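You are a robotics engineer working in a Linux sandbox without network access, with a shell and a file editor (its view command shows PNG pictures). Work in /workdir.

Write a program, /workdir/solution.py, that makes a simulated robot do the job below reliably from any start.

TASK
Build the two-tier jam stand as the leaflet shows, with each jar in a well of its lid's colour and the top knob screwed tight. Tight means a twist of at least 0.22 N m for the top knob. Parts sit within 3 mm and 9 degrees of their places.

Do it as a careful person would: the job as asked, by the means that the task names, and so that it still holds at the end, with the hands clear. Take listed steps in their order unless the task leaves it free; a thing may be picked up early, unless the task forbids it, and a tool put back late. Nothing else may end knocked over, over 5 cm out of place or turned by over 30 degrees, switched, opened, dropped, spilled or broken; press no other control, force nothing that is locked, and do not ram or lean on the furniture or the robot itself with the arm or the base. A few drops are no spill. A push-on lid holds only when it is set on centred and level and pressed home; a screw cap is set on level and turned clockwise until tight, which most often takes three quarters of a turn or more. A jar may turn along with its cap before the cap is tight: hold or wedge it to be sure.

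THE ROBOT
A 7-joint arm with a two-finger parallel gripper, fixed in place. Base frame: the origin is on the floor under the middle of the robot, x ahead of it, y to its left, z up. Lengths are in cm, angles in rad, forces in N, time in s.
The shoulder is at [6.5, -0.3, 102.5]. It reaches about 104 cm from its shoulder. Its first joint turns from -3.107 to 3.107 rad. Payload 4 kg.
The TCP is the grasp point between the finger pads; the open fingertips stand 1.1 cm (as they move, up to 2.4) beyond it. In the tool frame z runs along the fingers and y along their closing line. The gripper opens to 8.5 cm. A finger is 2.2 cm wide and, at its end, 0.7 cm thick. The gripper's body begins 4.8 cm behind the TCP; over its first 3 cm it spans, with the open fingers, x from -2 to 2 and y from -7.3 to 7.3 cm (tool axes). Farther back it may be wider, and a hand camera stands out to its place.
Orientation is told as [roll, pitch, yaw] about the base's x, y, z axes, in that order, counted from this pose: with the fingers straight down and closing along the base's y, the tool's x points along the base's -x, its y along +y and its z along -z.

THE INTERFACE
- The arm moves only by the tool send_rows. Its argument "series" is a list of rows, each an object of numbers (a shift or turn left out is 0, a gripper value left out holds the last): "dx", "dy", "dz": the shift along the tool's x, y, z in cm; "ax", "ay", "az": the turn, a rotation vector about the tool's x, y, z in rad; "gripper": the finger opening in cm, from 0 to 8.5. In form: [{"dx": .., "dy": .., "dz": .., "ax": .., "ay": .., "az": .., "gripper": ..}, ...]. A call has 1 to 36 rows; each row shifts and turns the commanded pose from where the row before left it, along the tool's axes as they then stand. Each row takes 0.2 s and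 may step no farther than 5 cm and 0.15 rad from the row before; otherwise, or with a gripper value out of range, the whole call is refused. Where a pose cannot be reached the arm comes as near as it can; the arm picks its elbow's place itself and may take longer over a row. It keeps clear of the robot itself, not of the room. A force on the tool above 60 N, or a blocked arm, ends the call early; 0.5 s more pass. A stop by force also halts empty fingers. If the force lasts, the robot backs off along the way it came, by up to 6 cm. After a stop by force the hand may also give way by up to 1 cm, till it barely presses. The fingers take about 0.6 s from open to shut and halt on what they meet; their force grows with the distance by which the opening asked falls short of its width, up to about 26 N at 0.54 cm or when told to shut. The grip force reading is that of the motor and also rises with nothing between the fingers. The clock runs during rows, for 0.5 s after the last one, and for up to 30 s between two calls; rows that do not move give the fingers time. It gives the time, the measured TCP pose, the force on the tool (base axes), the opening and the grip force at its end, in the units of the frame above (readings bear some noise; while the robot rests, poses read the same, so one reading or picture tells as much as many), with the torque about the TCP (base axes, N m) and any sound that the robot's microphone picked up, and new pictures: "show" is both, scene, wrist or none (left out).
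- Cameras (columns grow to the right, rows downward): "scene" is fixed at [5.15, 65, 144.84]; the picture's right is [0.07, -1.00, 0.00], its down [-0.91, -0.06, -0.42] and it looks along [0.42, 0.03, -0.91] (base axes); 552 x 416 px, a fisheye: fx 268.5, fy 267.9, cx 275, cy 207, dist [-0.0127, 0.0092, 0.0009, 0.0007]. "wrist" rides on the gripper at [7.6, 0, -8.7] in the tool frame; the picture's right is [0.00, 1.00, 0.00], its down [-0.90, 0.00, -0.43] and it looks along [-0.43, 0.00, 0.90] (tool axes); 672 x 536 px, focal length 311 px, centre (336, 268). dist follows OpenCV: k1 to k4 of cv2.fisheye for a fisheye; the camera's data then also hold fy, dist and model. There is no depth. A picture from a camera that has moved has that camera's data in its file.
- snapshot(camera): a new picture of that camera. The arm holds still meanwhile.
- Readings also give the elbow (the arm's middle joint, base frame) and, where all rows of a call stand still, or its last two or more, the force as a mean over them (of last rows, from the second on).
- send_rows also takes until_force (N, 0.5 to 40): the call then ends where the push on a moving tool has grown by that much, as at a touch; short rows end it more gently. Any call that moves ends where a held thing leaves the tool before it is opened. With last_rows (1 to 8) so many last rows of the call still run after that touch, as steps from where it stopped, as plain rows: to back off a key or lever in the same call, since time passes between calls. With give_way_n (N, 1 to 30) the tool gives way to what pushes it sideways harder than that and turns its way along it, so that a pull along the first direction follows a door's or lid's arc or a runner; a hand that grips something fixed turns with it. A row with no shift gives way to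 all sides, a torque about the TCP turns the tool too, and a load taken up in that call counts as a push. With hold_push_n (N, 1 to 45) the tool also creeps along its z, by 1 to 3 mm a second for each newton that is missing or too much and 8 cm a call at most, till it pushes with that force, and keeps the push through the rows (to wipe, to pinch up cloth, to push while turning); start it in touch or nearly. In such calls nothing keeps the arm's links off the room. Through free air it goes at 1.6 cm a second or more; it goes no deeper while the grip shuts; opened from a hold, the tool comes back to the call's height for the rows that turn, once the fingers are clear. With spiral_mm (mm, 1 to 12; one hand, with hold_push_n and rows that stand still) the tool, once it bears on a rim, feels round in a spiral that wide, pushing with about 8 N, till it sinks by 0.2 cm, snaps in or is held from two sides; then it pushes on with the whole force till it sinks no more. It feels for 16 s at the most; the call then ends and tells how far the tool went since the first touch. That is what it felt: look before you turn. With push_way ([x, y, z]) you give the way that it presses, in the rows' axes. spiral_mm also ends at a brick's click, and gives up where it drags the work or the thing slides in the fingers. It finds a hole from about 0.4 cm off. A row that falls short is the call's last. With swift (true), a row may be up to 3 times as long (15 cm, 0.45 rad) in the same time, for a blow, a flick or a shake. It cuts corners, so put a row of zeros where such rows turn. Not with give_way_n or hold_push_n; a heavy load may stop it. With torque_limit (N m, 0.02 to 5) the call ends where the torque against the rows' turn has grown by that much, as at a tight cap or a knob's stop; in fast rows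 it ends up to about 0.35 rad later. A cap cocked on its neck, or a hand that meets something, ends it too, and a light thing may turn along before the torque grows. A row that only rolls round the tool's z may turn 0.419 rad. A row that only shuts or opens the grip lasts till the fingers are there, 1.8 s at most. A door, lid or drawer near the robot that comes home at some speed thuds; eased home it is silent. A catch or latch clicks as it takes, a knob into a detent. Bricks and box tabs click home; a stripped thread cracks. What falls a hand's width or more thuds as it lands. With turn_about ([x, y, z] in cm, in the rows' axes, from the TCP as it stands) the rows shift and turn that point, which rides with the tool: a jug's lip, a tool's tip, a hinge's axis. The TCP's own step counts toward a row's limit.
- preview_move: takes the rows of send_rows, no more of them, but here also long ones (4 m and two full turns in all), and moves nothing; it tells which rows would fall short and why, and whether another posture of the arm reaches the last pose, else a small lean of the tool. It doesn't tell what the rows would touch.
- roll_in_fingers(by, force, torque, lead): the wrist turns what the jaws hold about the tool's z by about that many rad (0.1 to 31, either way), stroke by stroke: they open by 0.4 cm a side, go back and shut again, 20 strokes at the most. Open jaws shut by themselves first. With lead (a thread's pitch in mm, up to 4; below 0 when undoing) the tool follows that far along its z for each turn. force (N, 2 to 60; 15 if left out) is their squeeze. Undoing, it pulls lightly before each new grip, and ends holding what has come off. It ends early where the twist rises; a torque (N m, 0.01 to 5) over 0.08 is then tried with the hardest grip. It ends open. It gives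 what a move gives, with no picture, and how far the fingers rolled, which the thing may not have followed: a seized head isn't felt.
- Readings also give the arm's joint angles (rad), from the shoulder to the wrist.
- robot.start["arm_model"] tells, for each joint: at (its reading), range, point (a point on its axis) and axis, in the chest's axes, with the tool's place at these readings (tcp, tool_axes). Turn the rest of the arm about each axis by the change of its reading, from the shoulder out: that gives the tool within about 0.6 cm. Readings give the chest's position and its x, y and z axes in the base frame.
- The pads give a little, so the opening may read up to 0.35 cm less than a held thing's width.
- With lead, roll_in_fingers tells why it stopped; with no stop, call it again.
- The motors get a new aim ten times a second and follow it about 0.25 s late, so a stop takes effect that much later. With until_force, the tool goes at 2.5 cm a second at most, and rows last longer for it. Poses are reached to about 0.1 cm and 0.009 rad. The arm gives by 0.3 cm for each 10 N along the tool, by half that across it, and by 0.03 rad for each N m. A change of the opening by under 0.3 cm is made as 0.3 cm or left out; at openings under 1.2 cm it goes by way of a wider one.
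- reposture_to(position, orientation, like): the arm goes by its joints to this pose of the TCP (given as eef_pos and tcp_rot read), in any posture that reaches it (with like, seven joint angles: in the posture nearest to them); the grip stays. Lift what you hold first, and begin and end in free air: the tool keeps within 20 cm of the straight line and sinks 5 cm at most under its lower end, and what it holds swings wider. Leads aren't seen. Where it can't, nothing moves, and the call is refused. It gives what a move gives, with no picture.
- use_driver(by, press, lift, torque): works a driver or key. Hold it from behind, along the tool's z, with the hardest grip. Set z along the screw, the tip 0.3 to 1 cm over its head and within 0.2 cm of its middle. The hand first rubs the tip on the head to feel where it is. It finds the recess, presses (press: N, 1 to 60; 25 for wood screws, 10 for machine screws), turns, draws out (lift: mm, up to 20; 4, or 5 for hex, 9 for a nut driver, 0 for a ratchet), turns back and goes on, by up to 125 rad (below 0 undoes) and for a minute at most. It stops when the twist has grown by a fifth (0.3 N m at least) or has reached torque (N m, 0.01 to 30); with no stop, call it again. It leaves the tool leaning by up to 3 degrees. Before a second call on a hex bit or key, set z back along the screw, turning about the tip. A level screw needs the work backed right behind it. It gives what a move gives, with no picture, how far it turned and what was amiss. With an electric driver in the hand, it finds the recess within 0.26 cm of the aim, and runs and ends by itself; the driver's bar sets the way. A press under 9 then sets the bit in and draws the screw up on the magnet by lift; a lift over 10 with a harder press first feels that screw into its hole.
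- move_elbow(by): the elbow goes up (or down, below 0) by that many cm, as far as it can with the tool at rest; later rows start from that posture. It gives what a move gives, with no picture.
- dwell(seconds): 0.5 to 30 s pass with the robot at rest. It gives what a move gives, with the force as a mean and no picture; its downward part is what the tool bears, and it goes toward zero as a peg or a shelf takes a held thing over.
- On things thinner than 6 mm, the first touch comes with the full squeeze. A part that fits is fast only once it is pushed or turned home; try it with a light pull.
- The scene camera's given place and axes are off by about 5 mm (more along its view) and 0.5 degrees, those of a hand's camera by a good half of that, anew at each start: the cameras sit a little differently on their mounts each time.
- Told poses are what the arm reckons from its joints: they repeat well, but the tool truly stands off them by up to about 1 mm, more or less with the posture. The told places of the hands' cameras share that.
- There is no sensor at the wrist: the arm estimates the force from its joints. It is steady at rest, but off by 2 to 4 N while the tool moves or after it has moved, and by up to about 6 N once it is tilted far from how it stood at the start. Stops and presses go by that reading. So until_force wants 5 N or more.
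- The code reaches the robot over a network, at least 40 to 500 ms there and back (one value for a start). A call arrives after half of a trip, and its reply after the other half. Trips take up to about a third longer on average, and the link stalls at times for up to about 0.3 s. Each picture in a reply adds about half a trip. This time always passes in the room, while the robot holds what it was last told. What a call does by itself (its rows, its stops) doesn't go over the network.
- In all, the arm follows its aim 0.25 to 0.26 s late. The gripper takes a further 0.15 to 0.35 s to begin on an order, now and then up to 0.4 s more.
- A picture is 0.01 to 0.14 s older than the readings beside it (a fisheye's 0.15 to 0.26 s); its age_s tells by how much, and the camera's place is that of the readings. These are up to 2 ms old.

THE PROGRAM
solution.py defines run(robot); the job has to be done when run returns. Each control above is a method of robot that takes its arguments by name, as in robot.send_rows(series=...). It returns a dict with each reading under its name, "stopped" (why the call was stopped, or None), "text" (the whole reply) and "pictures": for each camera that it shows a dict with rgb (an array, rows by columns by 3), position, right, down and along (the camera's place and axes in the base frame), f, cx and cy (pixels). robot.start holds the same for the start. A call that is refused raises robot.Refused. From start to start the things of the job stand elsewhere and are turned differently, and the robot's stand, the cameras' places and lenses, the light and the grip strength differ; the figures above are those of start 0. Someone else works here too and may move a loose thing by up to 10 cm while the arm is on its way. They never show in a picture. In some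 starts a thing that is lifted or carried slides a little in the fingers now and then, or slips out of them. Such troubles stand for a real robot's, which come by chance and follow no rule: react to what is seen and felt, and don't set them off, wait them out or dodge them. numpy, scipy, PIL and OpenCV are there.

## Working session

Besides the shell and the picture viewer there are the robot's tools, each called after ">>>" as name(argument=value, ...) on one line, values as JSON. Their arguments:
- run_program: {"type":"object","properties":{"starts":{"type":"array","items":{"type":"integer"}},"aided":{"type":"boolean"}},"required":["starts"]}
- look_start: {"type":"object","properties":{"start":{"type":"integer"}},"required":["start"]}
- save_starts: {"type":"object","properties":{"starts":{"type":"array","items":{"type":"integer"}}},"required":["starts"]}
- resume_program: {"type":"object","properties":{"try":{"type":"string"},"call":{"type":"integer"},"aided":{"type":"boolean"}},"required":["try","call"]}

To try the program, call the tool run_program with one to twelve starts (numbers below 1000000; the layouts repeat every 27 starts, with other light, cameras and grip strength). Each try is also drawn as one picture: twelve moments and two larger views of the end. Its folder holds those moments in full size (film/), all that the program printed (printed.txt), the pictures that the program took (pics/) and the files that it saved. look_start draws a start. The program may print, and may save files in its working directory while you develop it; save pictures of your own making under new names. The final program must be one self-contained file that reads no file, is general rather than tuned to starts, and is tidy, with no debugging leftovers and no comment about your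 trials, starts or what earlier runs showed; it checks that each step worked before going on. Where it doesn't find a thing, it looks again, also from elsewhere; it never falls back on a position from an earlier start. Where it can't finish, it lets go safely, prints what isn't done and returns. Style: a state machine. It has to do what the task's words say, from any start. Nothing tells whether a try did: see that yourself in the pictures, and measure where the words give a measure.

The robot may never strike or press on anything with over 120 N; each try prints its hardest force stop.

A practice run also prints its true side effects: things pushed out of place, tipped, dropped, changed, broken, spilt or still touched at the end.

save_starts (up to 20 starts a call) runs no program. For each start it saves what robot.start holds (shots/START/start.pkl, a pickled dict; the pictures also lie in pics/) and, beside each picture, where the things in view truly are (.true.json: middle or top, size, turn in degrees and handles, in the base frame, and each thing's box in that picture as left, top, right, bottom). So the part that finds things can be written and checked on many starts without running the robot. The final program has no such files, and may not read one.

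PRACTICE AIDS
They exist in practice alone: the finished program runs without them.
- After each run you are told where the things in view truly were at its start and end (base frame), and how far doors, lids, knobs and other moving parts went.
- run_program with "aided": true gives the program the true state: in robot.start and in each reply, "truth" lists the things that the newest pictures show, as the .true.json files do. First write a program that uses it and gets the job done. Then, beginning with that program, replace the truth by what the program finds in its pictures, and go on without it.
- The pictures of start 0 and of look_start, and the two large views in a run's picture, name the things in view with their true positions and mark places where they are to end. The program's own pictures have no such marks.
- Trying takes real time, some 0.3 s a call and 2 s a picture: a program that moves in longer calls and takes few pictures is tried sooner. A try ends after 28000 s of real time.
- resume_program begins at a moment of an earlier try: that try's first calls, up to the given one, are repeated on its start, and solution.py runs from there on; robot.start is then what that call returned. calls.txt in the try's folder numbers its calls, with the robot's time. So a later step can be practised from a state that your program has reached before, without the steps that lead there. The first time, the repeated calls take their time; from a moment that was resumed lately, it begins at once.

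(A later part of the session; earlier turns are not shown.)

>>> run_program(starts=[74,76,77,80,60,63,64,65], aided=true)

```text
start 74: the program ran to its end; ended at 2309 s after 761 calls; force stops 0; side effects: none; picture: runs/031_start74/film.png
truly, at the start (base frame, cm): jam stand foot middle [43.7, 38.3, 84.3], turned -46.0 degrees; large tier middle [22.4, 57.0, 75.4], turned -51.0 degrees; small tier middle [63.9, 30.3, 75.4], turned -47.0 degrees; strawberry jam jar middle [64.1, -7.4, 76.1], turned 150.0 degrees; marmalade jar middle [73.2, 19.9, 76.1], turned 152.0 degrees; strawberry jam jar middle [40.6, 22.7, 76.1], turned 150.0 degrees; marmalade jar middle [46.9, 15.8, 76.1], turned -14.0 degrees; strawberry jam jar middle [54.3, 44.5, 76.1], turned -3.0 degrees; marmalade jar middle [54.9, 1.0, 76.1], turned -126.0 degrees; strawberry jam jar middle [51.3, 22.6, 76.1], turned 54.0 degrees; marmalade jar middle [68.3, 6.3, 76.1], turned -157.0 degrees; grape jelly jar middle [32.7, 24.1, 76.1], turned -44.0 degrees; grape jelly jar middle [77.1, 7.9, 76.1], turned 22.0 degrees; grape jelly jar middle [46.0, 58.3, 76.1], turned 59.0 degrees; grape jelly jar middle [60.2, 9.2, 76.1], turned -90.0 degrees; long brass sleeve middle [38.9, 49.2, 76.6], turned 10.0 degrees
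truly, at the end (base frame, cm): large tier middle [43.8, 38.3, 79.4], turned -137.0 degrees; small tier middle [43.8, 38.3, 87.4], turned -47.0 degrees; strawberry jam jar middle [37.5, 32.3, 80.8], turned -129.0 degrees; marmalade jar middle [52.4, 38.0, 80.8], turned -171.0 degrees; strawberry jam jar middle [50.1, 44.2, 80.8], turned 143.0 degrees; strawberry jam jar middle [49.8, 32.0, 80.8], turned -46.0 degrees; marmalade jar middle [35.1, 38.6, 80.8], turned -66.0 degrees; marmalade jar middle [43.6, 29.7, 80.8], turned -129.0 degrees; grape jelly jar middle [47.4, 41.7, 88.8], turned -42.0 degrees; grape jelly jar middle [40.1, 34.9, 88.8], turned 61.0 degrees; grape jelly jar middle [40.3, 41.9, 88.8], turned 23.0 degrees; grape jelly jar middle [47.1, 34.6, 88.8], turned -90.0 degrees; green sleeve middle [43.8, 38.3, 90.5], turned -141.0 degrees; thick washer middle [43.8, 38.3, 92.6], turned 170.0 degrees; top knob middle [43.7, 38.3, 94.8], turned 115.0 degrees; jam stand leaflet middle [68.1, 57.6, 87.3], turned -47.0 degrees
CARRY: stopped in row 5: the held thing left the tool; the commanded pose is now the measured one
The red jar has slipped out of the fingers.
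CARRY: INJECTED row 7: the held thing left the tool
The red jar has slipped out of the fingers.
CARRY: INJECTED row 13: the held thing left the tool
The red jar has slipped out of the fingers.
CARRY: INJECTED row 7: the held thing left the tool
The orange jar has slipped out of the fingers.
CARRY: stopped in row 5: the held thing left the tool; the commanded pose is now the measured one
The orange jar has slipped out of the fingers.
CARRY: INJECTED row 5: the held thing left the tool
The brass sleeve has slipped out of the fingers.
CARRY: INJECTED row 13: the held thing left the tool
The small tier has slipped out of the fingers.
CARRY: INJECTED row 6: the held thing left the tool
The stand is built, with each jar in its well and the knob tight.
end {'study': 1, 'grasp': 29, 'lower': 22, 'recover': 8, 'search': 7, 'inspect': 3, 'tighten': 16}

start 76: the program ran to its end; ended at 2798 s after 855 calls; force stops 0; side effects: none; picture: runs/031_start76/film.png
truly, at the start (base frame, cm): jam stand foot middle [45.0, 42.1, 84.3], turned 41.0 degrees; large tier middle [26.2, 68.3, 75.4], turned -21.0 degrees; small tier middle [68.8, 36.6, 75.4], turned 43.0 degrees; strawberry jam jar middle [70.1, 11.2, 76.1], turned -179.0 degrees; marmalade jar middle [48.6, 14.7, 76.1], turned -100.0 degrees; strawberry jam jar middle [54.1, 32.5, 76.1], turned -173.0 degrees; marmalade jar middle [43.5, 21.5, 76.1], turned -43.0 degrees; strawberry jam jar middle [60.1, 53.5, 76.1], turned 161.0 degrees; marmalade jar middle [55.7, 21.6, 76.1], turned 57.0 degrees; strawberry jam jar middle [62.0, 8.0, 76.1], turned -40.0 degrees; marmalade jar middle [80.0, 5.5, 76.1], turned -4.0 degrees; grape jelly jar middle [28.9, 36.1, 76.1], turned 114.0 degrees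; grape jelly jar middle [76.9, 18.9, 76.1], turned 108.0 degrees; grape jelly jar middle [65.0, 1.2, 76.1], turned 14.0 degrees; grape jelly jar middle [59.0, 14.5, 76.1], turned -24.0 degrees; short black sleeve middle [38.5, 52.9, 75.0], turned -138.0 degrees
truly, at the end (base frame, cm): jam stand foot middle [45.0, 42.1, 84.3], turned 41.0 degrees; large tier middle [45.1, 42.1, 79.4], turned -139.0 degrees; small tier middle [64.0, 28.0, 75.4], turned 26.0 degrees; strawberry jam jar middle [39.4, 48.6, 80.8], turned -149.0 degrees; marmalade jar middle [36.5, 42.7, 80.8], turned -91.0 degrees; strawberry jam jar middle [51.6, 47.7, 80.8], turned 161.0 degrees; marmalade jar middle [45.6, 50.8, 80.8], turned 18.0 degrees; strawberry jam jar middle [54.8, 52.6, 76.1], turned -159.0 degrees; marmalade jar middle [53.8, 41.5, 80.8], turned 105.0 degrees; strawberry jam jar middle [38.6, 36.4, 80.8], turned 76.0 degrees; marmalade jar middle [44.5, 33.5, 80.8], turned 33.0 degrees; grape jelly jar middle [14.0, 56.0, 76.1], turned 139.0 degrees; grape jelly jar middle [76.9, 18.9, 76.1], turned 108.0 degrees; grape jelly jar middle [65.0, 1.2, 76.1], turned 14.0 degrees; grape jelly jar middle [59.0, 14.5, 76.1], turned -24.0 degrees; long brass sleeve middle [52.0, 20.0, 76.6], turned -107.0 degrees
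CARRY: INJECTED row 12: the held thing left the tool
The black sleeve has slipped out of the fingers.
CARRY: INJECTED row 11: the held thing left the tool
The large tier has slipped out of the fingers.
CARRY: INJECTED row 16: the held thing left the tool
The orange jar has slipped out of the fingers.
CARRY: stopped in row 13: the held thing left the tool; the commanded pose is now the measured one
The red jar has slipped out of the fingers.
CARRY: INJECTED row 15: the held thing left the tool
The orange jar has slipped out of the fingers.
Not done: not on the stand: 1 x red jar, 4 x purple jar, 1 x small tier, 1 x brass sleeve, 1 x green sleeve, 1 x washer, 1 x top knob; the knob is not tight
end {'study': 1, 'grasp': 34, 'recover': 5, 'search': 15, 'lower': 27, 'inspect': 2}

start 77: the program ran to its end; ended at 2707 s after 884 calls; force stops 0; side effects: none; picture: runs/031_start77/film.png
truly, at the start (base frame, cm): jam stand foot middle [46.5, 36.7, 84.3], turned -45.0 degrees; large tier middle [25.3, 63.3, 75.4], turned 123.0 degrees; small tier middle [81.9, 28.5, 75.4], turned -52.0 degrees; strawberry jam jar middle [84.6, 9.8, 76.1], turned 80.0 degrees; marmalade jar middle [58.3, 30.6, 76.1], turned 45.0 degrees; strawberry jam jar middle [63.7, 9.6, 76.1], turned 102.0 degrees; marmalade jar middle [37.9, 27.7, 76.1], turned 81.0 degrees; strawberry jam jar middle [29.8, 21.1, 76.1], turned -35.0 degrees; marmalade jar middle [56.7, 43.4, 76.1], turned -58.0 degrees; strawberry jam jar middle [53.2, 11.1, 76.1], turned -38.0 degrees; marmalade jar middle [71.8, 15.2, 76.1], turned 120.0 degrees; grape jelly jar middle [40.4, 47.9, 76.1], turned -51.0 degrees; grape jelly jar middle [71.7, -7.1, 76.1], turned 49.0 degrees; grape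 jelly jar middle [47.9, 17.6, 76.1], turned -61.0 degrees; grape jelly jar middle [61.4, 23.8, 76.1], turned -55.0 degrees; short black sleeve middle [31.8, 44.3, 75.0], turned 29.0 degrees
truly, at the end (base frame, cm): large tier middle [46.5, 36.8, 79.4], turned 134.0 degrees; small tier middle [46.5, 36.8, 87.4], turned -134.0 degrees; strawberry jam jar middle [40.3, 30.7, 80.8], turned -155.0 degrees; marmalade jar middle [55.2, 36.7, 80.8], turned 88.0 degrees; marmalade jar middle [37.9, 36.9, 80.8], turned 88.0 degrees; strawberry jam jar middle [52.7, 42.8, 80.8], turned -23.0 degrees; strawberry jam jar middle [52.5, 30.4, 80.8], turned 12.0 degrees; marmalade jar middle [46.3, 28.1, 80.8], turned 140.0 degrees; grape jelly jar middle [49.9, 40.4, 88.8], turned -78.0 degrees; grape jelly jar middle [43.1, 33.1, 88.8], turned 97.0 degrees; grape jelly jar middle [50.1, 33.3, 88.8], turned -23.0 degrees; grape jelly jar middle [42.9, 40.3, 88.8], turned -61.0 degrees; green sleeve middle [46.5, 36.8, 90.5], turned 162.0 degrees; thick washer middle [46.6, 36.8, 92.6], turned 77.0 degrees; top knob middle [46.5, 36.7, 94.8], turned 27.0 degrees
CARRY: INJECTED row 17: the held thing left the tool
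The black sleeve has slipped out of the fingers.
CARRY: INJECTED row 20: the held thing left the tool
The large tier has slipped out of the fingers.
CARRY: INJECTED row 14: the held thing left the tool
The orange jar has slipped out of the fingers.
CARRY: INJECTED row 14: the held thing left the tool
The orange jar has slipped out of the fingers.
CARRY: INJECTED row 10: the held thing left the tool
The small tier has slipped out of the fingers.
CARRY: INJECTED row 20: the held thing left the tool
The purple jar has slipped out of the fingers.
CARRY: INJECTED row 7: the held thing left the tool
The washer has slipped out of the fingers.
CARRY: INJECTED row 20: the held thing left the tool
The top knob has slipped out of the fingers.
The stand is built, with each jar in its well and the knob tight.
end {'study': 1, 'grasp': 34, 'lower': 26, 'recover': 8, 'search': 7, 'inspect': 3, 'tighten': 11}

start 80: the program ran to its end; ended at 2970 s after 997 calls; force stops 0; side effects: none; picture: runs/031_start80/film.png
truly, at the start (base frame, cm): jam stand foot middle [50.4, 48.3, 84.3], turned -96.0 degrees; large tier middle [23.3, 63.9, 75.4], turned -40.0 degrees; small tier middle [82.8, 31.5, 75.4], turned 157.0 degrees; strawberry jam jar middle [68.3, 5.3, 76.1], turned 159.0 degrees; marmalade jar middle [60.9, 35.1, 76.1], turned 28.0 degrees; strawberry jam jar middle [33.2, 27.4, 76.1], turned 132.0 degrees; marmalade jar middle [60.9, 9.7, 76.1], turned 39.0 degrees; strawberry jam jar middle [58.5, 27.0, 76.1], turned 37.0 degrees; marmalade jar middle [53.0, 20.1, 76.1], turned 53.0 degrees; strawberry jam jar middle [82.0, 13.2, 76.1], turned 37.0 degrees; marmalade jar middle [66.8, 17.2, 76.1], turned -156.0 degrees; grape jelly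 jar middle [45.9, 15.1, 76.1], turned -144.0 degrees; grape jelly jar middle [75.3, 2.4, 76.1], turned 109.0 degrees; grape jelly jar middle [46.9, 26.1, 76.1], turned 151.0 degrees; grape jelly jar middle [69.7, 38.0, 76.1], turned -159.0 degrees; short black sleeve middle [15.1, 42.2, 75.0], turned -163.0 degrees
truly, at the end (base frame, cm): large tier middle [47.5, 45.6, 79.4], turned -28.0 degrees; small tier middle [47.5, 45.6, 87.4], turned 151.0 degrees; strawberry jam jar middle [39.8, 49.6, 80.8], turned -151.0 degrees; marmalade jar middle [55.8, 48.1, 80.8], turned -122.0 degrees; strawberry jam jar middle [55.2, 41.4, 80.8], turned 171.0 degrees; marmalade jar middle [39.3, 43.0, 80.8], turned 81.0 degrees; strawberry jam jar middle [51.6, 53.2, 80.8], turned 8.0 degrees; strawberry jam jar middle [43.5, 37.9, 80.8], turned 12.0 degrees; marmalade jar middle [50.1, 37.3, 80.8], turned -132.0 degrees; grape jelly jar middle [43.0, 48.0, 88.8], turned -143.0 degrees; grape jelly jar middle [45.1, 41.3, 88.8], turned 152.0 degrees; grape jelly jar middle [49.8, 49.9, 88.8], turned 167.0 degrees; grape jelly jar middle [51.8, 43.2, 88.8], turned -100.0 degrees; green sleeve middle [47.5, 45.6, 90.5], turned -58.0 degrees; thick washer middle [47.6, 45.6, 92.6], turned -37.0 degrees; top knob middle [47.5, 45.6, 94.8], turned -159.0 degrees
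CARRY: INJECTED row 13: the held thing left the tool
The black sleeve has slipped out of the fingers.
CARRY: INJECTED row 20: the held thing left the tool
The red jar has slipped out of the fingers.
CARRY: INJECTED row 9: the held thing left the tool
The red jar has slipped out of the fingers.
CARRY: INJECTED row 6: the held thing left the tool
The orange jar has slipped out of the fingers.
CARRY: INJECTED row 13: the held thing left the tool
The orange jar has slipped out of the fingers.
CARRY: INJECTED row 16: the held thing left the tool
The brass sleeve has slipped out of the fingers.
CARRY: INJECTED row 13: the held thing left the tool
The small tier has slipped out of the fingers.
CARRY: INJECTED row 16: the held thing left the tool
The green sleeve has slipped out of the fingers.
CARRY: INJECTED row 9: the held thing left the tool
The top knob has slipped out of the fingers.
The stand is built, with each jar in its well and the knob tight.
end {'study': 2, 'grasp': 41, 'lower': 31, 'recover': 9, 'search': 9, 'inspect': 3, 'tighten': 12}

start 60: the program ran to its end; ended at 2148 s after 829 calls; force stops 0; side effects: none; picture: runs/031_start60/film.png
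truly, at the start (base frame, cm): jam stand foot middle [52.7, 31.6, 84.3], turned -47.0 degrees; large tier middle [39.9, 55.6, 75.4], turned -141.0 degrees; small tier middle [75.6, 22.9, 75.4], turned -51.0 degrees; strawberry jam jar middle [67.7, -10.2, 76.1], turned -53.0 degrees; marmalade jar middle [70.3, 7.2, 76.1], turned 68.0 degrees; strawberry jam jar middle [59.5, 20.1, 76.1], turned -119.0 degrees; marmalade jar middle [79.2, 1.5, 76.1], turned 122.0 degrees; strawberry jam jar middle [38.9, 25.2, 76.1], turned -132.0 degrees; marmalade jar middle [65.7, 13.5, 76.1], turned -4.0 degrees; strawberry jam jar middle [94.4, 0.8, 76.1], turned -80.0 degrees; marmalade jar middle [60.5, 5.4, 76.1], turned -120.0 degrees; grape jelly jar middle [51.9, 16.1, 76.1], turned 29.0 degrees; grape jelly jar middle [65.6, -1.0, 76.1], turned 121.0 degrees; grape jelly jar middle [57.3, 45.3, 76.1], turned -106.0 degrees; grape jelly jar middle [87.5, 10.1, 76.1], turned -149.0 degrees; short black sleeve middle [61.9, 41.2, 75.0], turned -111.0 degrees
truly, at the end (base frame, cm): large tier middle [52.7, 31.6, 79.4], turned 133.0 degrees; small tier middle [52.7, 31.6, 87.4], turned 43.0 degrees; strawberry jam jar middle [46.8, 38.0, 80.8], turned -15.0 degrees; marmalade jar middle [52.4, 23.0, 80.8], turned 87.0 degrees; strawberry jam jar middle [59.1, 37.6, 80.8], turned -117.0 degrees; marmalade jar middle [44.0, 31.9, 80.8], turned 160.0 degrees; strawberry jam jar middle [58.6, 25.2, 80.8], turned -94.0 degrees; marmalade jar middle [61.3, 31.2, 80.8], turned 27.0 degrees; strawberry jam jar middle [46.3, 25.8, 80.8], turned -138.0 degrees; marmalade jar middle [53.1, 40.3, 80.8], turned -115.0 degrees; grape jelly jar middle [56.3, 35.0, 88.8], turned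 19.0 degrees; grape jelly jar middle [49.3, 35.3, 88.8], turned 130.0 degrees; grape jelly jar middle [56.0, 28.0, 88.8], turned -136.0 degrees; grape jelly jar middle [49.1, 28.2, 88.8], turned -138.0 degrees; green sleeve middle [52.7, 31.6, 90.5], turned -160.0 degrees; thick washer middle [52.8, 31.6, 92.6], turned -133.0 degrees
CARRY: INJECTED row 5: the held thing left the tool
The black sleeve has slipped out of the fingers.
CARRY: INJECTED row 19: the held thing left the tool
The large tier has slipped out of the fingers.
CARRY: INJECTED row 13: the held thing left the tool
The red jar has slipped out of the fingers.
CARRY: INJECTED row 19: the held thing left the tool
The red jar has slipped out of the fingers.
CARRY: INJECTED row 6: the held thing left the tool
CARRY: INJECTED row 10: the held thing left the tool
CARRY: INJECTED row 8: the held thing left the tool
The purple jar has slipped out of the fingers.
CARRY: INJECTED row 10: the held thing left the tool
CARRY: INJECTED row 5: the held thing left the tool
CARRY: stopped in row 16: the held thing left the tool; the commanded pose is now the measured one
The green sleeve has slipped out of the fingers.
CARRY: INJECTED row 10: the held thing left the tool
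The washer has slipped out of the fingers.
The stand is built, with each jar in its well and the knob tight.
end {'study': 1, 'grasp': 30, 'lower': 24, 'recover': 11, 'search': 7, 'inspect': 3, 'tighten': 11}

start 63: the program ran to its end; ended at 2663 s after 873 calls; force stops 0; side effects: none; picture: runs/031_start63/film.png
truly, at the start (base frame, cm): jam stand foot middle [40.0, 43.2, 84.3], turned 149.0 degrees; large tier middle [23.1, 64.7, 75.4], turned -81.0 degrees; small tier middle [78.2, 36.3, 75.4], turned 66.0 degrees; strawberry jam jar middle [62.2, 26.1, 76.1], turned -131.0 degrees; marmalade jar middle [58.1, 9.5, 76.1], turned -2.0 degrees; strawberry jam jar middle [55.8, 51.4, 76.1], turned 138.0 degrees; marmalade jar middle [46.5, 9.9, 76.1], turned -89.0 degrees; strawberry jam jar middle [69.3, 2.3, 76.1], turned -172.0 degrees; marmalade jar middle [57.5, 34.5, 76.1], turned 33.0 degrees; strawberry jam jar middle [70.6, 12.2, 76.1], turned -127.0 degrees; marmalade jar middle [63.8, 15.3, 76.1], turned 140.0 degrees; grape jelly jar middle [49.7, 17.4, 76.1], turned 6.0 degrees; grape jelly jar middle [36.5, 27.6, 76.1], turned -124.0 degrees; grape jelly jar middle [61.5, 45.4, 76.1], turned -90.0 degrees; grape jelly jar middle [44.4, 26.7, 76.1], turned 133.0 degrees; short black sleeve middle [13.2, 42.3, 75.0], turned -115.0 degrees
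truly, at the end (base frame, cm): jam stand foot middle [40.0, 43.2, 84.3], turned 149.0 degrees; large tier middle [40.1, 43.2, 79.4], turned -31.0 degrees; small tier middle [40.0, 43.2, 87.4], turned 149.0 degrees; strawberry jam jar middle [47.5, 38.6, 80.8], turned -99.0 degrees; marmalade jar middle [31.7, 41.1, 80.8], turned 45.0 degrees; strawberry jam jar middle [44.6, 50.6, 80.8], turned -173.0 degrees; marmalade jar middle [38.0, 51.7, 80.8], turned -75.0 degrees; strawberry jam jar middle [35.5, 35.8, 80.8], turned -154.0 degrees; marmalade jar middle [48.5, 45.2, 80.8], turned 61.0 degrees; strawberry jam jar middle [32.6, 47.7, 80.8], turned -79.0 degrees; marmalade jar middle [42.1, 34.8, 80.8], turned 168.0 degrees; grape jelly jar middle [37.4, 38.9, 88.8], turned 31.0 degrees; grape jelly jar middle [42.5, 47.5, 88.8], turned -144.0 degrees; grape jelly jar middle [35.8, 45.9, 88.8], turned -117.0 degrees; grape jelly jar middle [44.3, 40.7, 88.8], turned -168.0 degrees; green sleeve middle [28.4, 46.3, 75.2], turned 3.0 degrees
APPROACH: a pose was out of reach
CARRY: INJECTED row 8: the held thing left the tool
The black sleeve has slipped out of the fingers.
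CARRY: INJECTED row 10: the held thing left the tool
The large tier has slipped out of the fingers.
CARRY: INJECTED row 20: the held thing left the tool
The purple jar has slipped out of the fingers.
CARRY: INJECTED row 19: the held thing left the tool
The green sleeve has slipped out of the fingers.
Not done: not on the stand: 1 x green sleeve, 1 x washer, 1 x top knob; the knob is not tight
end {'search': 10, 'study': 1, 'recover': 5, 'grasp': 30, 'lower': 26, 'inspect': 2}

start 64: the program ran to its end; ended at 3302 s after 1186 calls; force stops 0; side effects: none; picture: runs/031_start64/film.png
truly, at the start (base frame, cm): jam stand foot middle [22.0, 42.9, 84.3], turned 63.0 degrees; large tier middle [17.6, 73.4, 75.4], turned 45.0 degrees; small tier middle [54.2, 45.4, 75.4], turned -40.0 degrees; strawberry jam jar middle [37.5, 39.3, 76.1], turned -131.0 degrees; marmalade jar middle [69.5, 42.4, 76.1], turned 88.0 degrees; strawberry jam jar middle [37.8, 30.7, 76.1], turned 53.0 degrees; marmalade jar middle [42.4, 25.1, 76.1], turned -43.0 degrees; strawberry jam jar middle [28.7, 59.0, 76.1], turned 60.0 degrees; marmalade jar middle [51.5, 22.0, 76.1], turned -37.0 degrees; strawberry jam jar middle [63.8, 24.2, 76.1], turned -110.0 degrees; marmalade jar middle [34.7, 23.8, 76.1], turned -35.0 degrees; grape jelly jar middle [7.9, 50.1, 76.1], turned 55.0 degrees; grape jelly jar middle [53.2, 8.8, 76.1], turned -27.0 degrees; grape jelly jar middle [31.1, 32.8, 76.1], turned -52.0 degrees; grape jelly jar middle [44.9, 14.2, 76.1], turned 163.0 degrees; short black sleeve middle [-1.6, 52.4, 75.0], turned -31.0 degrees
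truly, at the end (base frame, cm): large tier middle [22.0, 42.8, 79.4], turned 62.0 degrees; small tier middle [22.0, 42.8, 87.4], turned -22.0 degrees; strawberry jam jar middle [29.7, 38.8, 80.8], turned -20.0 degrees; marmalade jar middle [24.6, 34.6, 80.8], turned 71.0 degrees; strawberry jam jar middle [14.3, 46.8, 80.8], turned 78.0 degrees; marmalade jar middle [30.3, 45.4, 80.8], turned -2.0 degrees; strawberry jam jar middle [26.1, 50.5, 80.8], turned 34.0 degrees; marmalade jar middle [13.7, 40.3, 80.8], turned 18.0 degrees; strawberry jam jar middle [18.0, 35.0, 80.8], turned -32.0 degrees; marmalade jar middle [19.4, 51.1, 80.8], turned -78.0 degrees; grape jelly jar middle [23.9, 47.4, 88.8], turned 7.0 degrees; grape jelly jar middle [20.2, 38.1, 88.8], turned 22.0 degrees; grape jelly jar middle [17.4, 44.6, 88.8], turned 17.0 degrees; grape jelly jar middle [26.8, 41.0, 88.8], turned 180.0 degrees; green sleeve middle [22.1, 42.8, 90.5], turned -158.0 degrees; thick washer middle [22.1, 42.8, 92.6], turned 140.0 degrees
CARRY: INJECTED row 5: the held thing left the tool
The black sleeve has slipped out of the fingers.
CARRY: INJECTED row 12: the held thing left the tool
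The large tier has slipped out of the fingers.
CARRY: stopped in row 7: the held thing left the tool; the commanded pose is now the measured one
The large tier has slipped out of the fingers.
CARRY: INJECTED row 20: the held thing left the tool
The red jar has slipped out of the fingers.
CARRY: INJECTED row 14: the held thing left the tool
The red jar has slipped out of the fingers.
CARRY: INJECTED row 6: the held thing left the tool
The orange jar has slipped out of the fingers.
CARRY: INJECTED row 14: the held thing left the tool
The orange jar has slipped out of the fingers.
CARRY: stopped in row 4: the held thing left the tool; the commanded pose is now the measured one
The red jar has slipped out of the fingers.
CARRY: INJECTED row 10: the held thing left the tool
The small tier has slipped out of the fingers.
CARRY: INJECTED row 10: the held thing left the tool
CARRY: INJECTED row 13: the held thing left the tool
The purple jar has slipped out of the fingers.
CARRY: INJECTED row 19: the held thing left the tool
The washer has slipped out of the fingers.
CARRY: INJECTED row 13: the held thing left the tool
The top knob has slipped out of the fingers.
The stand is built, with each jar in its well and the knob tight.
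end {'study': 2, 'grasp': 41, 'lower': 32, 'recover': 13, 'search': 13, 'inspect': 4, 'tighten': 11}

start 65: the program ran to its end; ended at 2562 s after 1028 calls; force stops 0; side effects: none; picture: runs/031_start65/film.png
truly, at the start (base frame, cm): jam stand foot middle [51.2, 56.3, 84.3], turned 62.0 degrees; large tier middle [25.8, 72.2, 75.4], turned -50.0 degrees; small tier middle [73.9, 48.7, 75.4], turned -64.0 degrees; strawberry jam jar middle [64.5, 13.1, 76.1], turned 104.0 degrees; marmalade jar middle [70.7, 31.1, 76.1], turned -48.0 degrees; strawberry jam jar middle [23.9, 50.6, 76.1], turned -123.0 degrees; marmalade jar middle [70.7, 7.3, 76.1], turned 9.0 degrees; strawberry jam jar middle [57.0, 33.3, 76.1], turned 133.0 degrees; marmalade jar middle [63.6, 25.4, 76.1], turned -175.0 degrees; strawberry jam jar middle [53.5, 19.7, 76.1], turned 175.0 degrees; marmalade jar middle [39.9, 33.3, 76.1], turned 136.0 degrees; grape jelly jar middle [32.3, 40.4, 76.1], turned -140.0 degrees; grape jelly jar middle [54.8, 41.9, 76.1], turned 139.0 degrees; grape jelly jar middle [46.8, 29.4, 76.1], turned 169.0 degrees; grape jelly jar middle [82.0, 33.9, 76.1], turned -78.0 degrees; short black sleeve middle [32.3, 51.4, 75.0], turned 154.0 degrees
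truly, at the end (base frame, cm): large tier middle [42.8, 51.0, 79.4], turned -36.0 degrees; small tier middle [42.9, 51.0, 87.4], turned -36.0 degrees; strawberry jam jar middle [37.8, 44.0, 80.8], turned 116.0 degrees; marmalade jar middle [51.4, 52.4, 80.8], turned 7.0 degrees; strawberry jam jar middle [47.9, 58.1, 80.8], turned -121.0 degrees; marmalade jar middle [44.3, 42.5, 80.8], turned 66.0 degrees; strawberry jam jar middle [35.8, 56.1, 80.8], turned 177.0 degrees; marmalade jar middle [34.2, 49.5, 80.8], turned -139.0 degrees; strawberry jam jar middle [49.9, 45.9, 80.8], turned -170.0 degrees; marmalade jar middle [41.4, 59.7, 80.8], turned 119.0 degrees; grape jelly jar middle [46.9, 48.0, 88.8], turned -116.0 degrees; grape jelly jar middle [45.7, 55.0, 88.8], turned 77.0 degrees; grape jelly jar middle [38.9, 53.9, 88.8], turned -136.0 degrees; grape jelly jar middle [39.9, 46.9, 88.8], turned -112.0 degrees; green sleeve middle [42.9, 51.1, 90.5], turned -96.0 degrees; thick washer middle [42.8, 51.1, 92.6], turned 98.0 degrees
CARRY: INJECTED row 14: the held thing left the tool
The black sleeve has slipped out of the fingers.
CARRY: INJECTED row 6: the held thing left the tool
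The purple jar has slipped out of the fingers.
CARRY: INJECTED row 10: the held thing left the tool
CARRY: INJECTED row 8: the held thing left the tool
The green sleeve has slipped out of the fingers.
CARRY: INJECTED row 20: the held thing left the tool
The washer has slipped out of the fingers.
The stand is built, with each jar in its well and the knob tight.
end {'study': 2, 'grasp': 45, 'lower': 41, 'search': 6, 'recover': 5, 'inspect': 3, 'tighten': 11}
```

```bash
cd /workdir; cp -r runs/031_* keep/; df -h /workdir | tail -1; grep -n "JOB\|missing\|truth of load\|jars \[\|^GIVE\|confirms False" keep/031_start76/log.txt | tail -42 | cut -c1-210
```

```text
/dev/vda        252G   19G   63G  23% /
296:    truth of load err[-4.58, 6.11, 7.07] tilt 90/0.7 load at [50.2, 58.7, 81.1]
304:    missing {} FALLEN [('red jar', [54.8, 52.6, 76.1], 90, 0.69)]
306:  JOB red jar  from[62.0, 8.0, 74.0] lean 0.0>0.0 score 0.85 to[39.3, 48.7, 78.7] grip h-0.53 t0.15 cpu 5.4
336:  JOB red jar  from[70.1, 11.2, 74.0] lean 0.0>0.0 score 0.88 to[50.7, 35.5, 78.7] grip h0.00 t0.45 cpu 4.0
366:  JOB orange jar  from[48.5, 14.7, 74.0] lean 0.0>0.0 score 0.71 to[36.3, 42.7, 78.8] grip h0.00 t0.15 cpu 4.1
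379:    truth of load err[1.87, -1.21, 9.99] tilt 0/0.6 load at [49.4, 25.0, 84.0]
387:    missing {} FALLEN [('red jar', [54.8, 52.6, 76.1], 90, 0.74)]
389:  JOB orange jar  from[47.5, 26.1, 74.0] lean 0.0>0.0 score 0.78 to[36.3, 42.7, 79.0] grip h0.53 t0.30 cpu 3.0
421:  JOB orange jar  from[79.9, 5.4, 74.0] lean 0.0>0.0 score 0.83 to[44.4, 33.4, 78.9] grip h0.00 t0.45 cpu 4.2
451:  JOB top knob ASIDE from[52.8, 58.8, 74.0] lean 0.0>0.0 score 0.65 to[26.0, 54.0, 74.0] grip h0.79 t0.30 cpu 7.9
473:  JOB small tier ASIDE from[68.8, 36.6, 74.0] lean 0.0>0.0 score 0.78 to[64.0, 28.0, 74.0] grip h0.23 t0.30 cpu 15.3
495:  JOB small tier ASIDE from[64.0, 28.0, 74.0] lean 0.0>0.0 score 0.69 to[66.0, 32.0, 74.0] grip h-0.00 t0.30 cpu 22.2
517:  JOB small tier ASIDE from[66.0, 31.9, 74.0] lean 0.0>0.0 score 0.67 to[64.0, 28.0, 74.0] grip h0.00 t0.30 cpu 20.6
539:  JOB small tier ASIDE from[64.0, 28.0, 74.0] lean 0.0>0.0 score 0.67 to[66.0, 32.0, 74.0] grip h-0.00 t0.30 cpu 20.9
561:  JOB small tier ASIDE from[66.0, 32.1, 74.0] lean 0.0>0.0 score 0.66 to[64.0, 28.0, 74.0] grip h0.00 t0.30 cpu 21.2
583:  JOB top knob ASIDE from[26.0, 54.0, 74.0] lean 0.0>0.0 score 0.56 to[22.0, 54.0, 74.0] grip h0.00 t0.30 cpu 22.5
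605:  JOB brass sleeve ASIDE from[37.0, 29.9, 74.0] lean 0.0>0.0 score 0.79 to[52.0, 20.0, 74.0] grip h-0.00 t0.30 cpu 13.0
628:  JOB purple jar ASIDE from[28.9, 36.0, 74.0] lean 0.0>0.0 score 0.72 to[26.0, 46.0, 74.0] grip h0.00 t0.15 cpu 12.3
650:  JOB purple jar ASIDE from[26.0, 46.0, 74.0] lean 0.0>0.0 score 0.88 to[14.0, 56.0, 74.0] grip h-0.00 t0.30 cpu 12.2
672:  JOB top knob ASIDE from[22.0, 54.0, 74.0] lean 0.0>0.0 score 0.73 to[24.0, 50.0, 74.0] grip h-0.00 t0.30 cpu 5.8
694:  JOB top knob ASIDE from[24.0, 50.0, 74.0] lean 0.0>0.0 score 0.46 to[26.0, 54.0, 74.0] grip h0.00 t0.30 cpu 8.4
716:  JOB top knob ASIDE from[26.0, 54.0, 74.0] lean 0.0>0.0 score 0.44 to[24.0, 50.0, 74.0] grip h-0.00 t0.30 cpu 8.6
754:    missing {} FALLEN [('red jar', [54.8, 52.6, 76.1], 90, 0.68)]
780:    missing {} FALLEN [('red jar', [54.8, 52.6, 76.1], 90, 0.69)]
790:    missing {} FALLEN []
807:    missing {} FALLEN [('red jar', [39.3, 48.6, 80.8], 3, 0.62)]
809:  JOB red jar ASIDE from[39.2, 48.6, 78.7] lean 0.0>0.0 score 0.62 to[28.0, 58.0, 74.0] grip h-0.53 t0.30 cpu 0.5
832:  JOB red jar  from[28.1, 58.1, 74.0] lean 0.0>0.0 score 0.89 to[38.4, 36.4, 78.8] grip h0.53 t0.15 cpu 0.4
873:    jars [0.85, 0.79, 0.77, 0.83, 0.74, 0.75, 0.81] loose [('red jar', [39.37, 48.4, 78.61], 0.14)]
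881:    missing {} FALLEN [('red jar', [50.8, 35.5, 80.9], 2, 0.66)]
883:  JOB red jar ASIDE from[50.8, 35.4, 78.8] lean 0.0>0.0 score 0.66 to[28.0, 58.0, 74.0] grip h0.26 t0.15 cpu 0.8
906:  JOB red jar  from[28.0, 58.1, 74.0] lean 0.0>0.0 score 0.92 to[39.4, 48.7, 78.8] grip h0.00 t0.30 cpu 0.2
947:    jars [0.84, 0.79, 0.77, 0.72, 0.76, 0.81, 0.84] loose [('red jar', [50.76, 35.36, 78.39], 0.05)]
958:    missing {} FALLEN []
966:    missing {} FALLEN []
974:    missing {} FALLEN []
982:    missing {} FALLEN []
988:    missing {} FALLEN [('red jar', [50.9, 35.1, 80.5], 2, 0.38)]
990:  JOB red jar ASIDE from[50.8, 35.0, 78.4] lean 0.0>0.0 score 0.38 to[28.0, 58.0, 74.0] grip h0.26 t0.15 cpu 0.6
1005:  JOB red jar ASIDE from[51.5, 36.2, 78.4] lean 0.0>0.0 score 0.43 to[28.0, 58.0, 74.0] grip h-0.26 t0.00 cpu 0.5
1012:  JOB red jar  from[55.1, 52.7, 74.0] lean 0.0>0.0 score 0.45 to[50.8, 35.6, 78.8] grip h0.00 t0.15 cpu 1.3
1019:GIVE_UP #854 t2797.7 pose[50.91, 48.2, 106.0, 0.82, 0.15] q[0.8, 0.8, -0.0, 0.6, 0.0, 1.6, -0.0]
```

```bash
cd /workdir && grep -n "JOB\|missing\|truth of load\|jars \[\|^GIVE\|confirms False" keep/031_start63/log.txt | tail -14 | cut -c1-210; grep -n "RECOVER" -B6 keep/031_start63/log.txt | head -9 | cut -c1-330; grep "JOB\|^TURN_BACK" keep/031_start65/log.txt | tail -27 | cut -c1-150
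```

```text
737:    missing {'green sleeve': 1} FALLEN []
755:    missing {} FALLEN [('green sleeve', [28.0, 46.4, 75.2], 90, 0.6)]
757:  JOB top knob ASIDE from[28.6, 25.2, 74.0] lean 0.0>0.0 score 0.73 to[54.0, 26.0, 74.0] grip h0.00 t0.00 cpu 14.8
778:  JOB washer ASIDE from[5.0, 50.4, 74.0] lean 0.0>0.0 score 0.88 to[22.0, 56.0, 74.0] grip h0.00 t0.30 cpu 16.0
799:  JOB washer ASIDE from[22.0, 55.9, 74.0] lean 0.0>0.0 score 0.74 to[20.0, 52.0, 74.0] grip h0.00 t0.30 cpu 16.5
820:  JOB washer ASIDE from[20.0, 52.0, 74.0] lean 0.0>0.0 score 0.79 to[22.0, 56.0, 74.0] grip h0.00 t0.30 cpu 14.2
842:  JOB washer ASIDE from[22.0, 56.0, 74.0] lean 0.0>0.0 score 0.80 to[20.0, 52.0, 74.0] grip h0.00 t0.30 cpu 16.2
863:  JOB washer ASIDE from[20.0, 51.9, 74.0] lean 0.0>0.0 score 0.79 to[22.0, 56.0, 74.0] grip h0.00 t0.30 cpu 14.6
886:  JOB top knob ASIDE from[54.0, 26.0, 74.0] lean 0.0>0.0 score 0.66 to[56.0, 22.0, 74.0] grip h-0.00 t0.30 cpu 17.0
908:  JOB top knob ASIDE from[55.9, 22.0, 74.0] lean 0.0>0.0 score 0.54 to[54.0, 26.0, 74.0] grip h0.00 t0.30 cpu 11.9
930:  JOB top knob ASIDE from[54.0, 25.9, 74.0] lean 0.0>0.0 score 0.54 to[56.0, 22.0, 74.0] grip h0.00 t0.30 cpu 16.8
952:  JOB top knob ASIDE from[56.0, 22.0, 74.0] lean 0.0>0.0 score 0.51 to[58.0, 18.0, 74.0] grip h0.00 t0.30 cpu 11.7
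986:    missing {} FALLEN [('green sleeve', [28.0, 46.3, 75.2], 90, 0.48)]
988:GIVE_UP #869 t2647.3 pose[29.6, 32.09, 86.99, 1.66, 0.38] q[0.6, 0.4, -0.1, 2.2, -0.6, 0.4, 1.5]
64-    foot err[0.07, -0.02, 0.0] tilt 0/0.0 dyaw 0.0
65-CHOOSE #89 t326.7 pose[41.52, 37.37, 96.49, 1.81, 0.93] q[-0.1, 0.6, -0.5, 1.8, -0.9, 0.8, 2.1]
66-  JOB black sleeve  from[13.3, 42.3, 74.0] lean 0.0>0.0 score 0.81 to[40.1, 43.2, 76.0] grip h-1.07 t0.93 cpu 1.1
67-APPROACH #89 t326.7 pose[41.52, 37.37, 96.49, 1.81, 0.93] q[-0.1, 0.6, -0.5, 1.8, -0.9, 0.8, 2.1]
68-    REFUSED reposture_to it found no way there; nothing moved
69-    #91 send_rows t338.2 pos[19.41, 42.06, 105.96] F[-0.7, 1.2, 0.6] M[0.01, 0.02, -0.23] w8.51 q[-1.2, -0.1, -2.9, 2.2, -1.8, -0.7, 1.2] None ["out of reach, approached as far as the arm can: row 16 (row 16: the arm would meet the robot's body; short by 2.2 cm and 0.105 rad)"] 
70:RECOVER #91 t338.2 pose[19.41, 42.06, 105.96, 0.72, 0.93] q[-1.2, -0.1, -2.9, 2.2, -1.8, -0.7, 1.2]
--
79-GRASP #96 t357.1 pose[12.15, 42.1, 83.31, 0.09, 0.93] q[1.6, 0.9, -0.5, 1.9, -1.9, -1.5, 0.3]
  JOB orange jar ASIDE from[63.6, 25.4, 74.0] lean 0.0>0.0 score 0.77 to[68.0, 22.0, 74.0] grip h0.00 t0.30 cpu 1.4
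  JOB red jar ASIDE from[53.5, 19.8, 74.0] lean 0.0>0.0 score 0.78 to[62.0, 28.0, 74.0] grip h-0.26 t0.15 cpu 1.5
  JOB black sleeve  from[60.0, 20.0, 74.0] lean 0.0>0.0 score 0.79 to[42.8, 51.0, 76.0] grip h0.27 t0.93 cpu 1.3
  JOB black sleeve  from[58.5, 23.5, 74.0] lean 0.0>0.0 score 0.70 to[42.8, 51.0, 76.0] grip h1.33 t0.93 cpu 1.1
  JOB top knob ASIDE from[18.0, 56.0, 74.0] lean 0.0>0.0 score 0.69 to[16.0, 52.0, 74.0] grip h0.26 t0.15 cpu 1.7
  JOB large tier  from[25.8, 72.2, 74.0] lean 0.0>0.0 score 0.74 to[42.8, 51.1, 78.0] grip h-0.61 t0.93 cpu 0.9
  JOB red jar  from[23.8, 50.6, 74.0] lean 0.0>0.0 score 0.88 to[48.0, 58.1, 78.7] grip h-1.05 t0.15 cpu 3.7
  JOB orange jar  from[40.0, 33.4, 74.0] lean 0.0>0.0 score 0.76 to[41.4, 59.6, 78.7] grip h-0.26 t0.30 cpu 0.4
  JOB orange jar  from[70.8, 31.2, 74.0] lean 0.0>0.0 score 0.81 to[51.4, 52.4, 78.5] grip h0.26 t0.30 cpu 1.6
  JOB red jar  from[57.1, 33.4, 74.0] lean 0.0>0.0 score 0.77 to[35.7, 56.1, 78.6] grip h-0.26 t0.30 cpu 0.4
  JOB red jar  from[62.4, 28.5, 74.0] lean 0.0>0.0 score 0.87 to[49.8, 45.8, 78.8] grip h0.00 t0.30 cpu 0.3
  JOB orange jar  from[67.9, 22.1, 74.0] lean 0.0>0.0 score 0.83 to[34.2, 49.6, 78.8] grip h0.00 t0.30 cpu 0.3
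  JOB orange jar  from[70.7, 7.4, 74.0] lean 0.0>0.0 score 0.79 to[44.2, 42.4, 78.9] grip h0.00 t0.15 cpu 0.3
  JOB red jar  from[64.6, 13.2, 74.0] lean 0.0>0.0 score 0.74 to[37.6, 44.0, 79.1] grip h-0.52 t0.00 cpu 0.4
  JOB brass sleeve  from[9.1, 57.0, 74.0] lean 0.0>0.0 score 0.75 to[42.8, 51.1, 80.8] grip h0.00 t0.60 cpu 0.2
  JOB small tier  from[74.0, 48.9, 74.0] lean 0.0>0.0 score 0.78 to[42.8, 51.0, 86.0] grip h-0.18 t0.60 cpu 0.3
  JOB purple jar  from[54.7, 41.9, 74.0] lean 0.0>0.0 score 0.82 to[45.8, 55.1, 86.7] grip h1.32 t0.30 cpu 0.8
  JOB purple jar  from[54.1, 41.1, 74.0] lean 0.0>0.0 score 0.82 to[45.7, 55.1, 86.7] grip h1.32 t0.30 cpu 0.3
  JOB purple jar  from[46.8, 29.5, 74.0] lean 0.0>0.0 score 0.76 to[38.8, 54.0, 86.7] grip h0.26 t0.00 cpu 0.3
  JOB purple jar  from[63.9, 38.1, 74.0] lean 0.0>0.0 score 0.87 to[46.9, 48.1, 86.7] grip h0.53 t0.30 cpu 0.3
  JOB purple jar  from[82.0, 34.0, 74.0] lean 0.0>0.0 score 0.87 to[39.9, 47.0, 86.8] grip h0.00 t0.60 cpu 0.2
  JOB green sleeve  from[55.9, 26.0, 74.0] lean 0.0>0.0 score 0.82 to[42.8, 51.0, 88.8] grip h-0.27 t0.60 cpu 0.3
  JOB green sleeve ASIDE from[57.1, 21.2, 75.2] lean 1.6>0.0 score 0.86 to[58.0, 26.0, 74.0] grip h1.36 t-0.52 cpu 0.5
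  JOB green sleeve  from[58.1, 26.0, 74.0] lean 0.0>0.0 score 0.84 to[42.8, 51.0, 88.8] grip h-0.27 t0.60 cpu 0.3
  JOB washer  from[3.8, 73.0, 74.0] lean 0.0>0.0 score 0.88 to[42.8, 51.0, 92.2] grip h0.00 t0.30 cpu 0.2
  JOB washer  from[28.3, 64.5, 74.0] lean 0.0>0.0 score 0.88 to[42.8, 51.0, 92.2] grip h0.26 t0.30 cpu 0.3
  JOB top knob  from[16.0, 52.0, 74.0] lean 0.0>0.0 score 0.73 to[42.8, 51.1, 93.0] grip h0.00 t0.00 cpu 0.2
```

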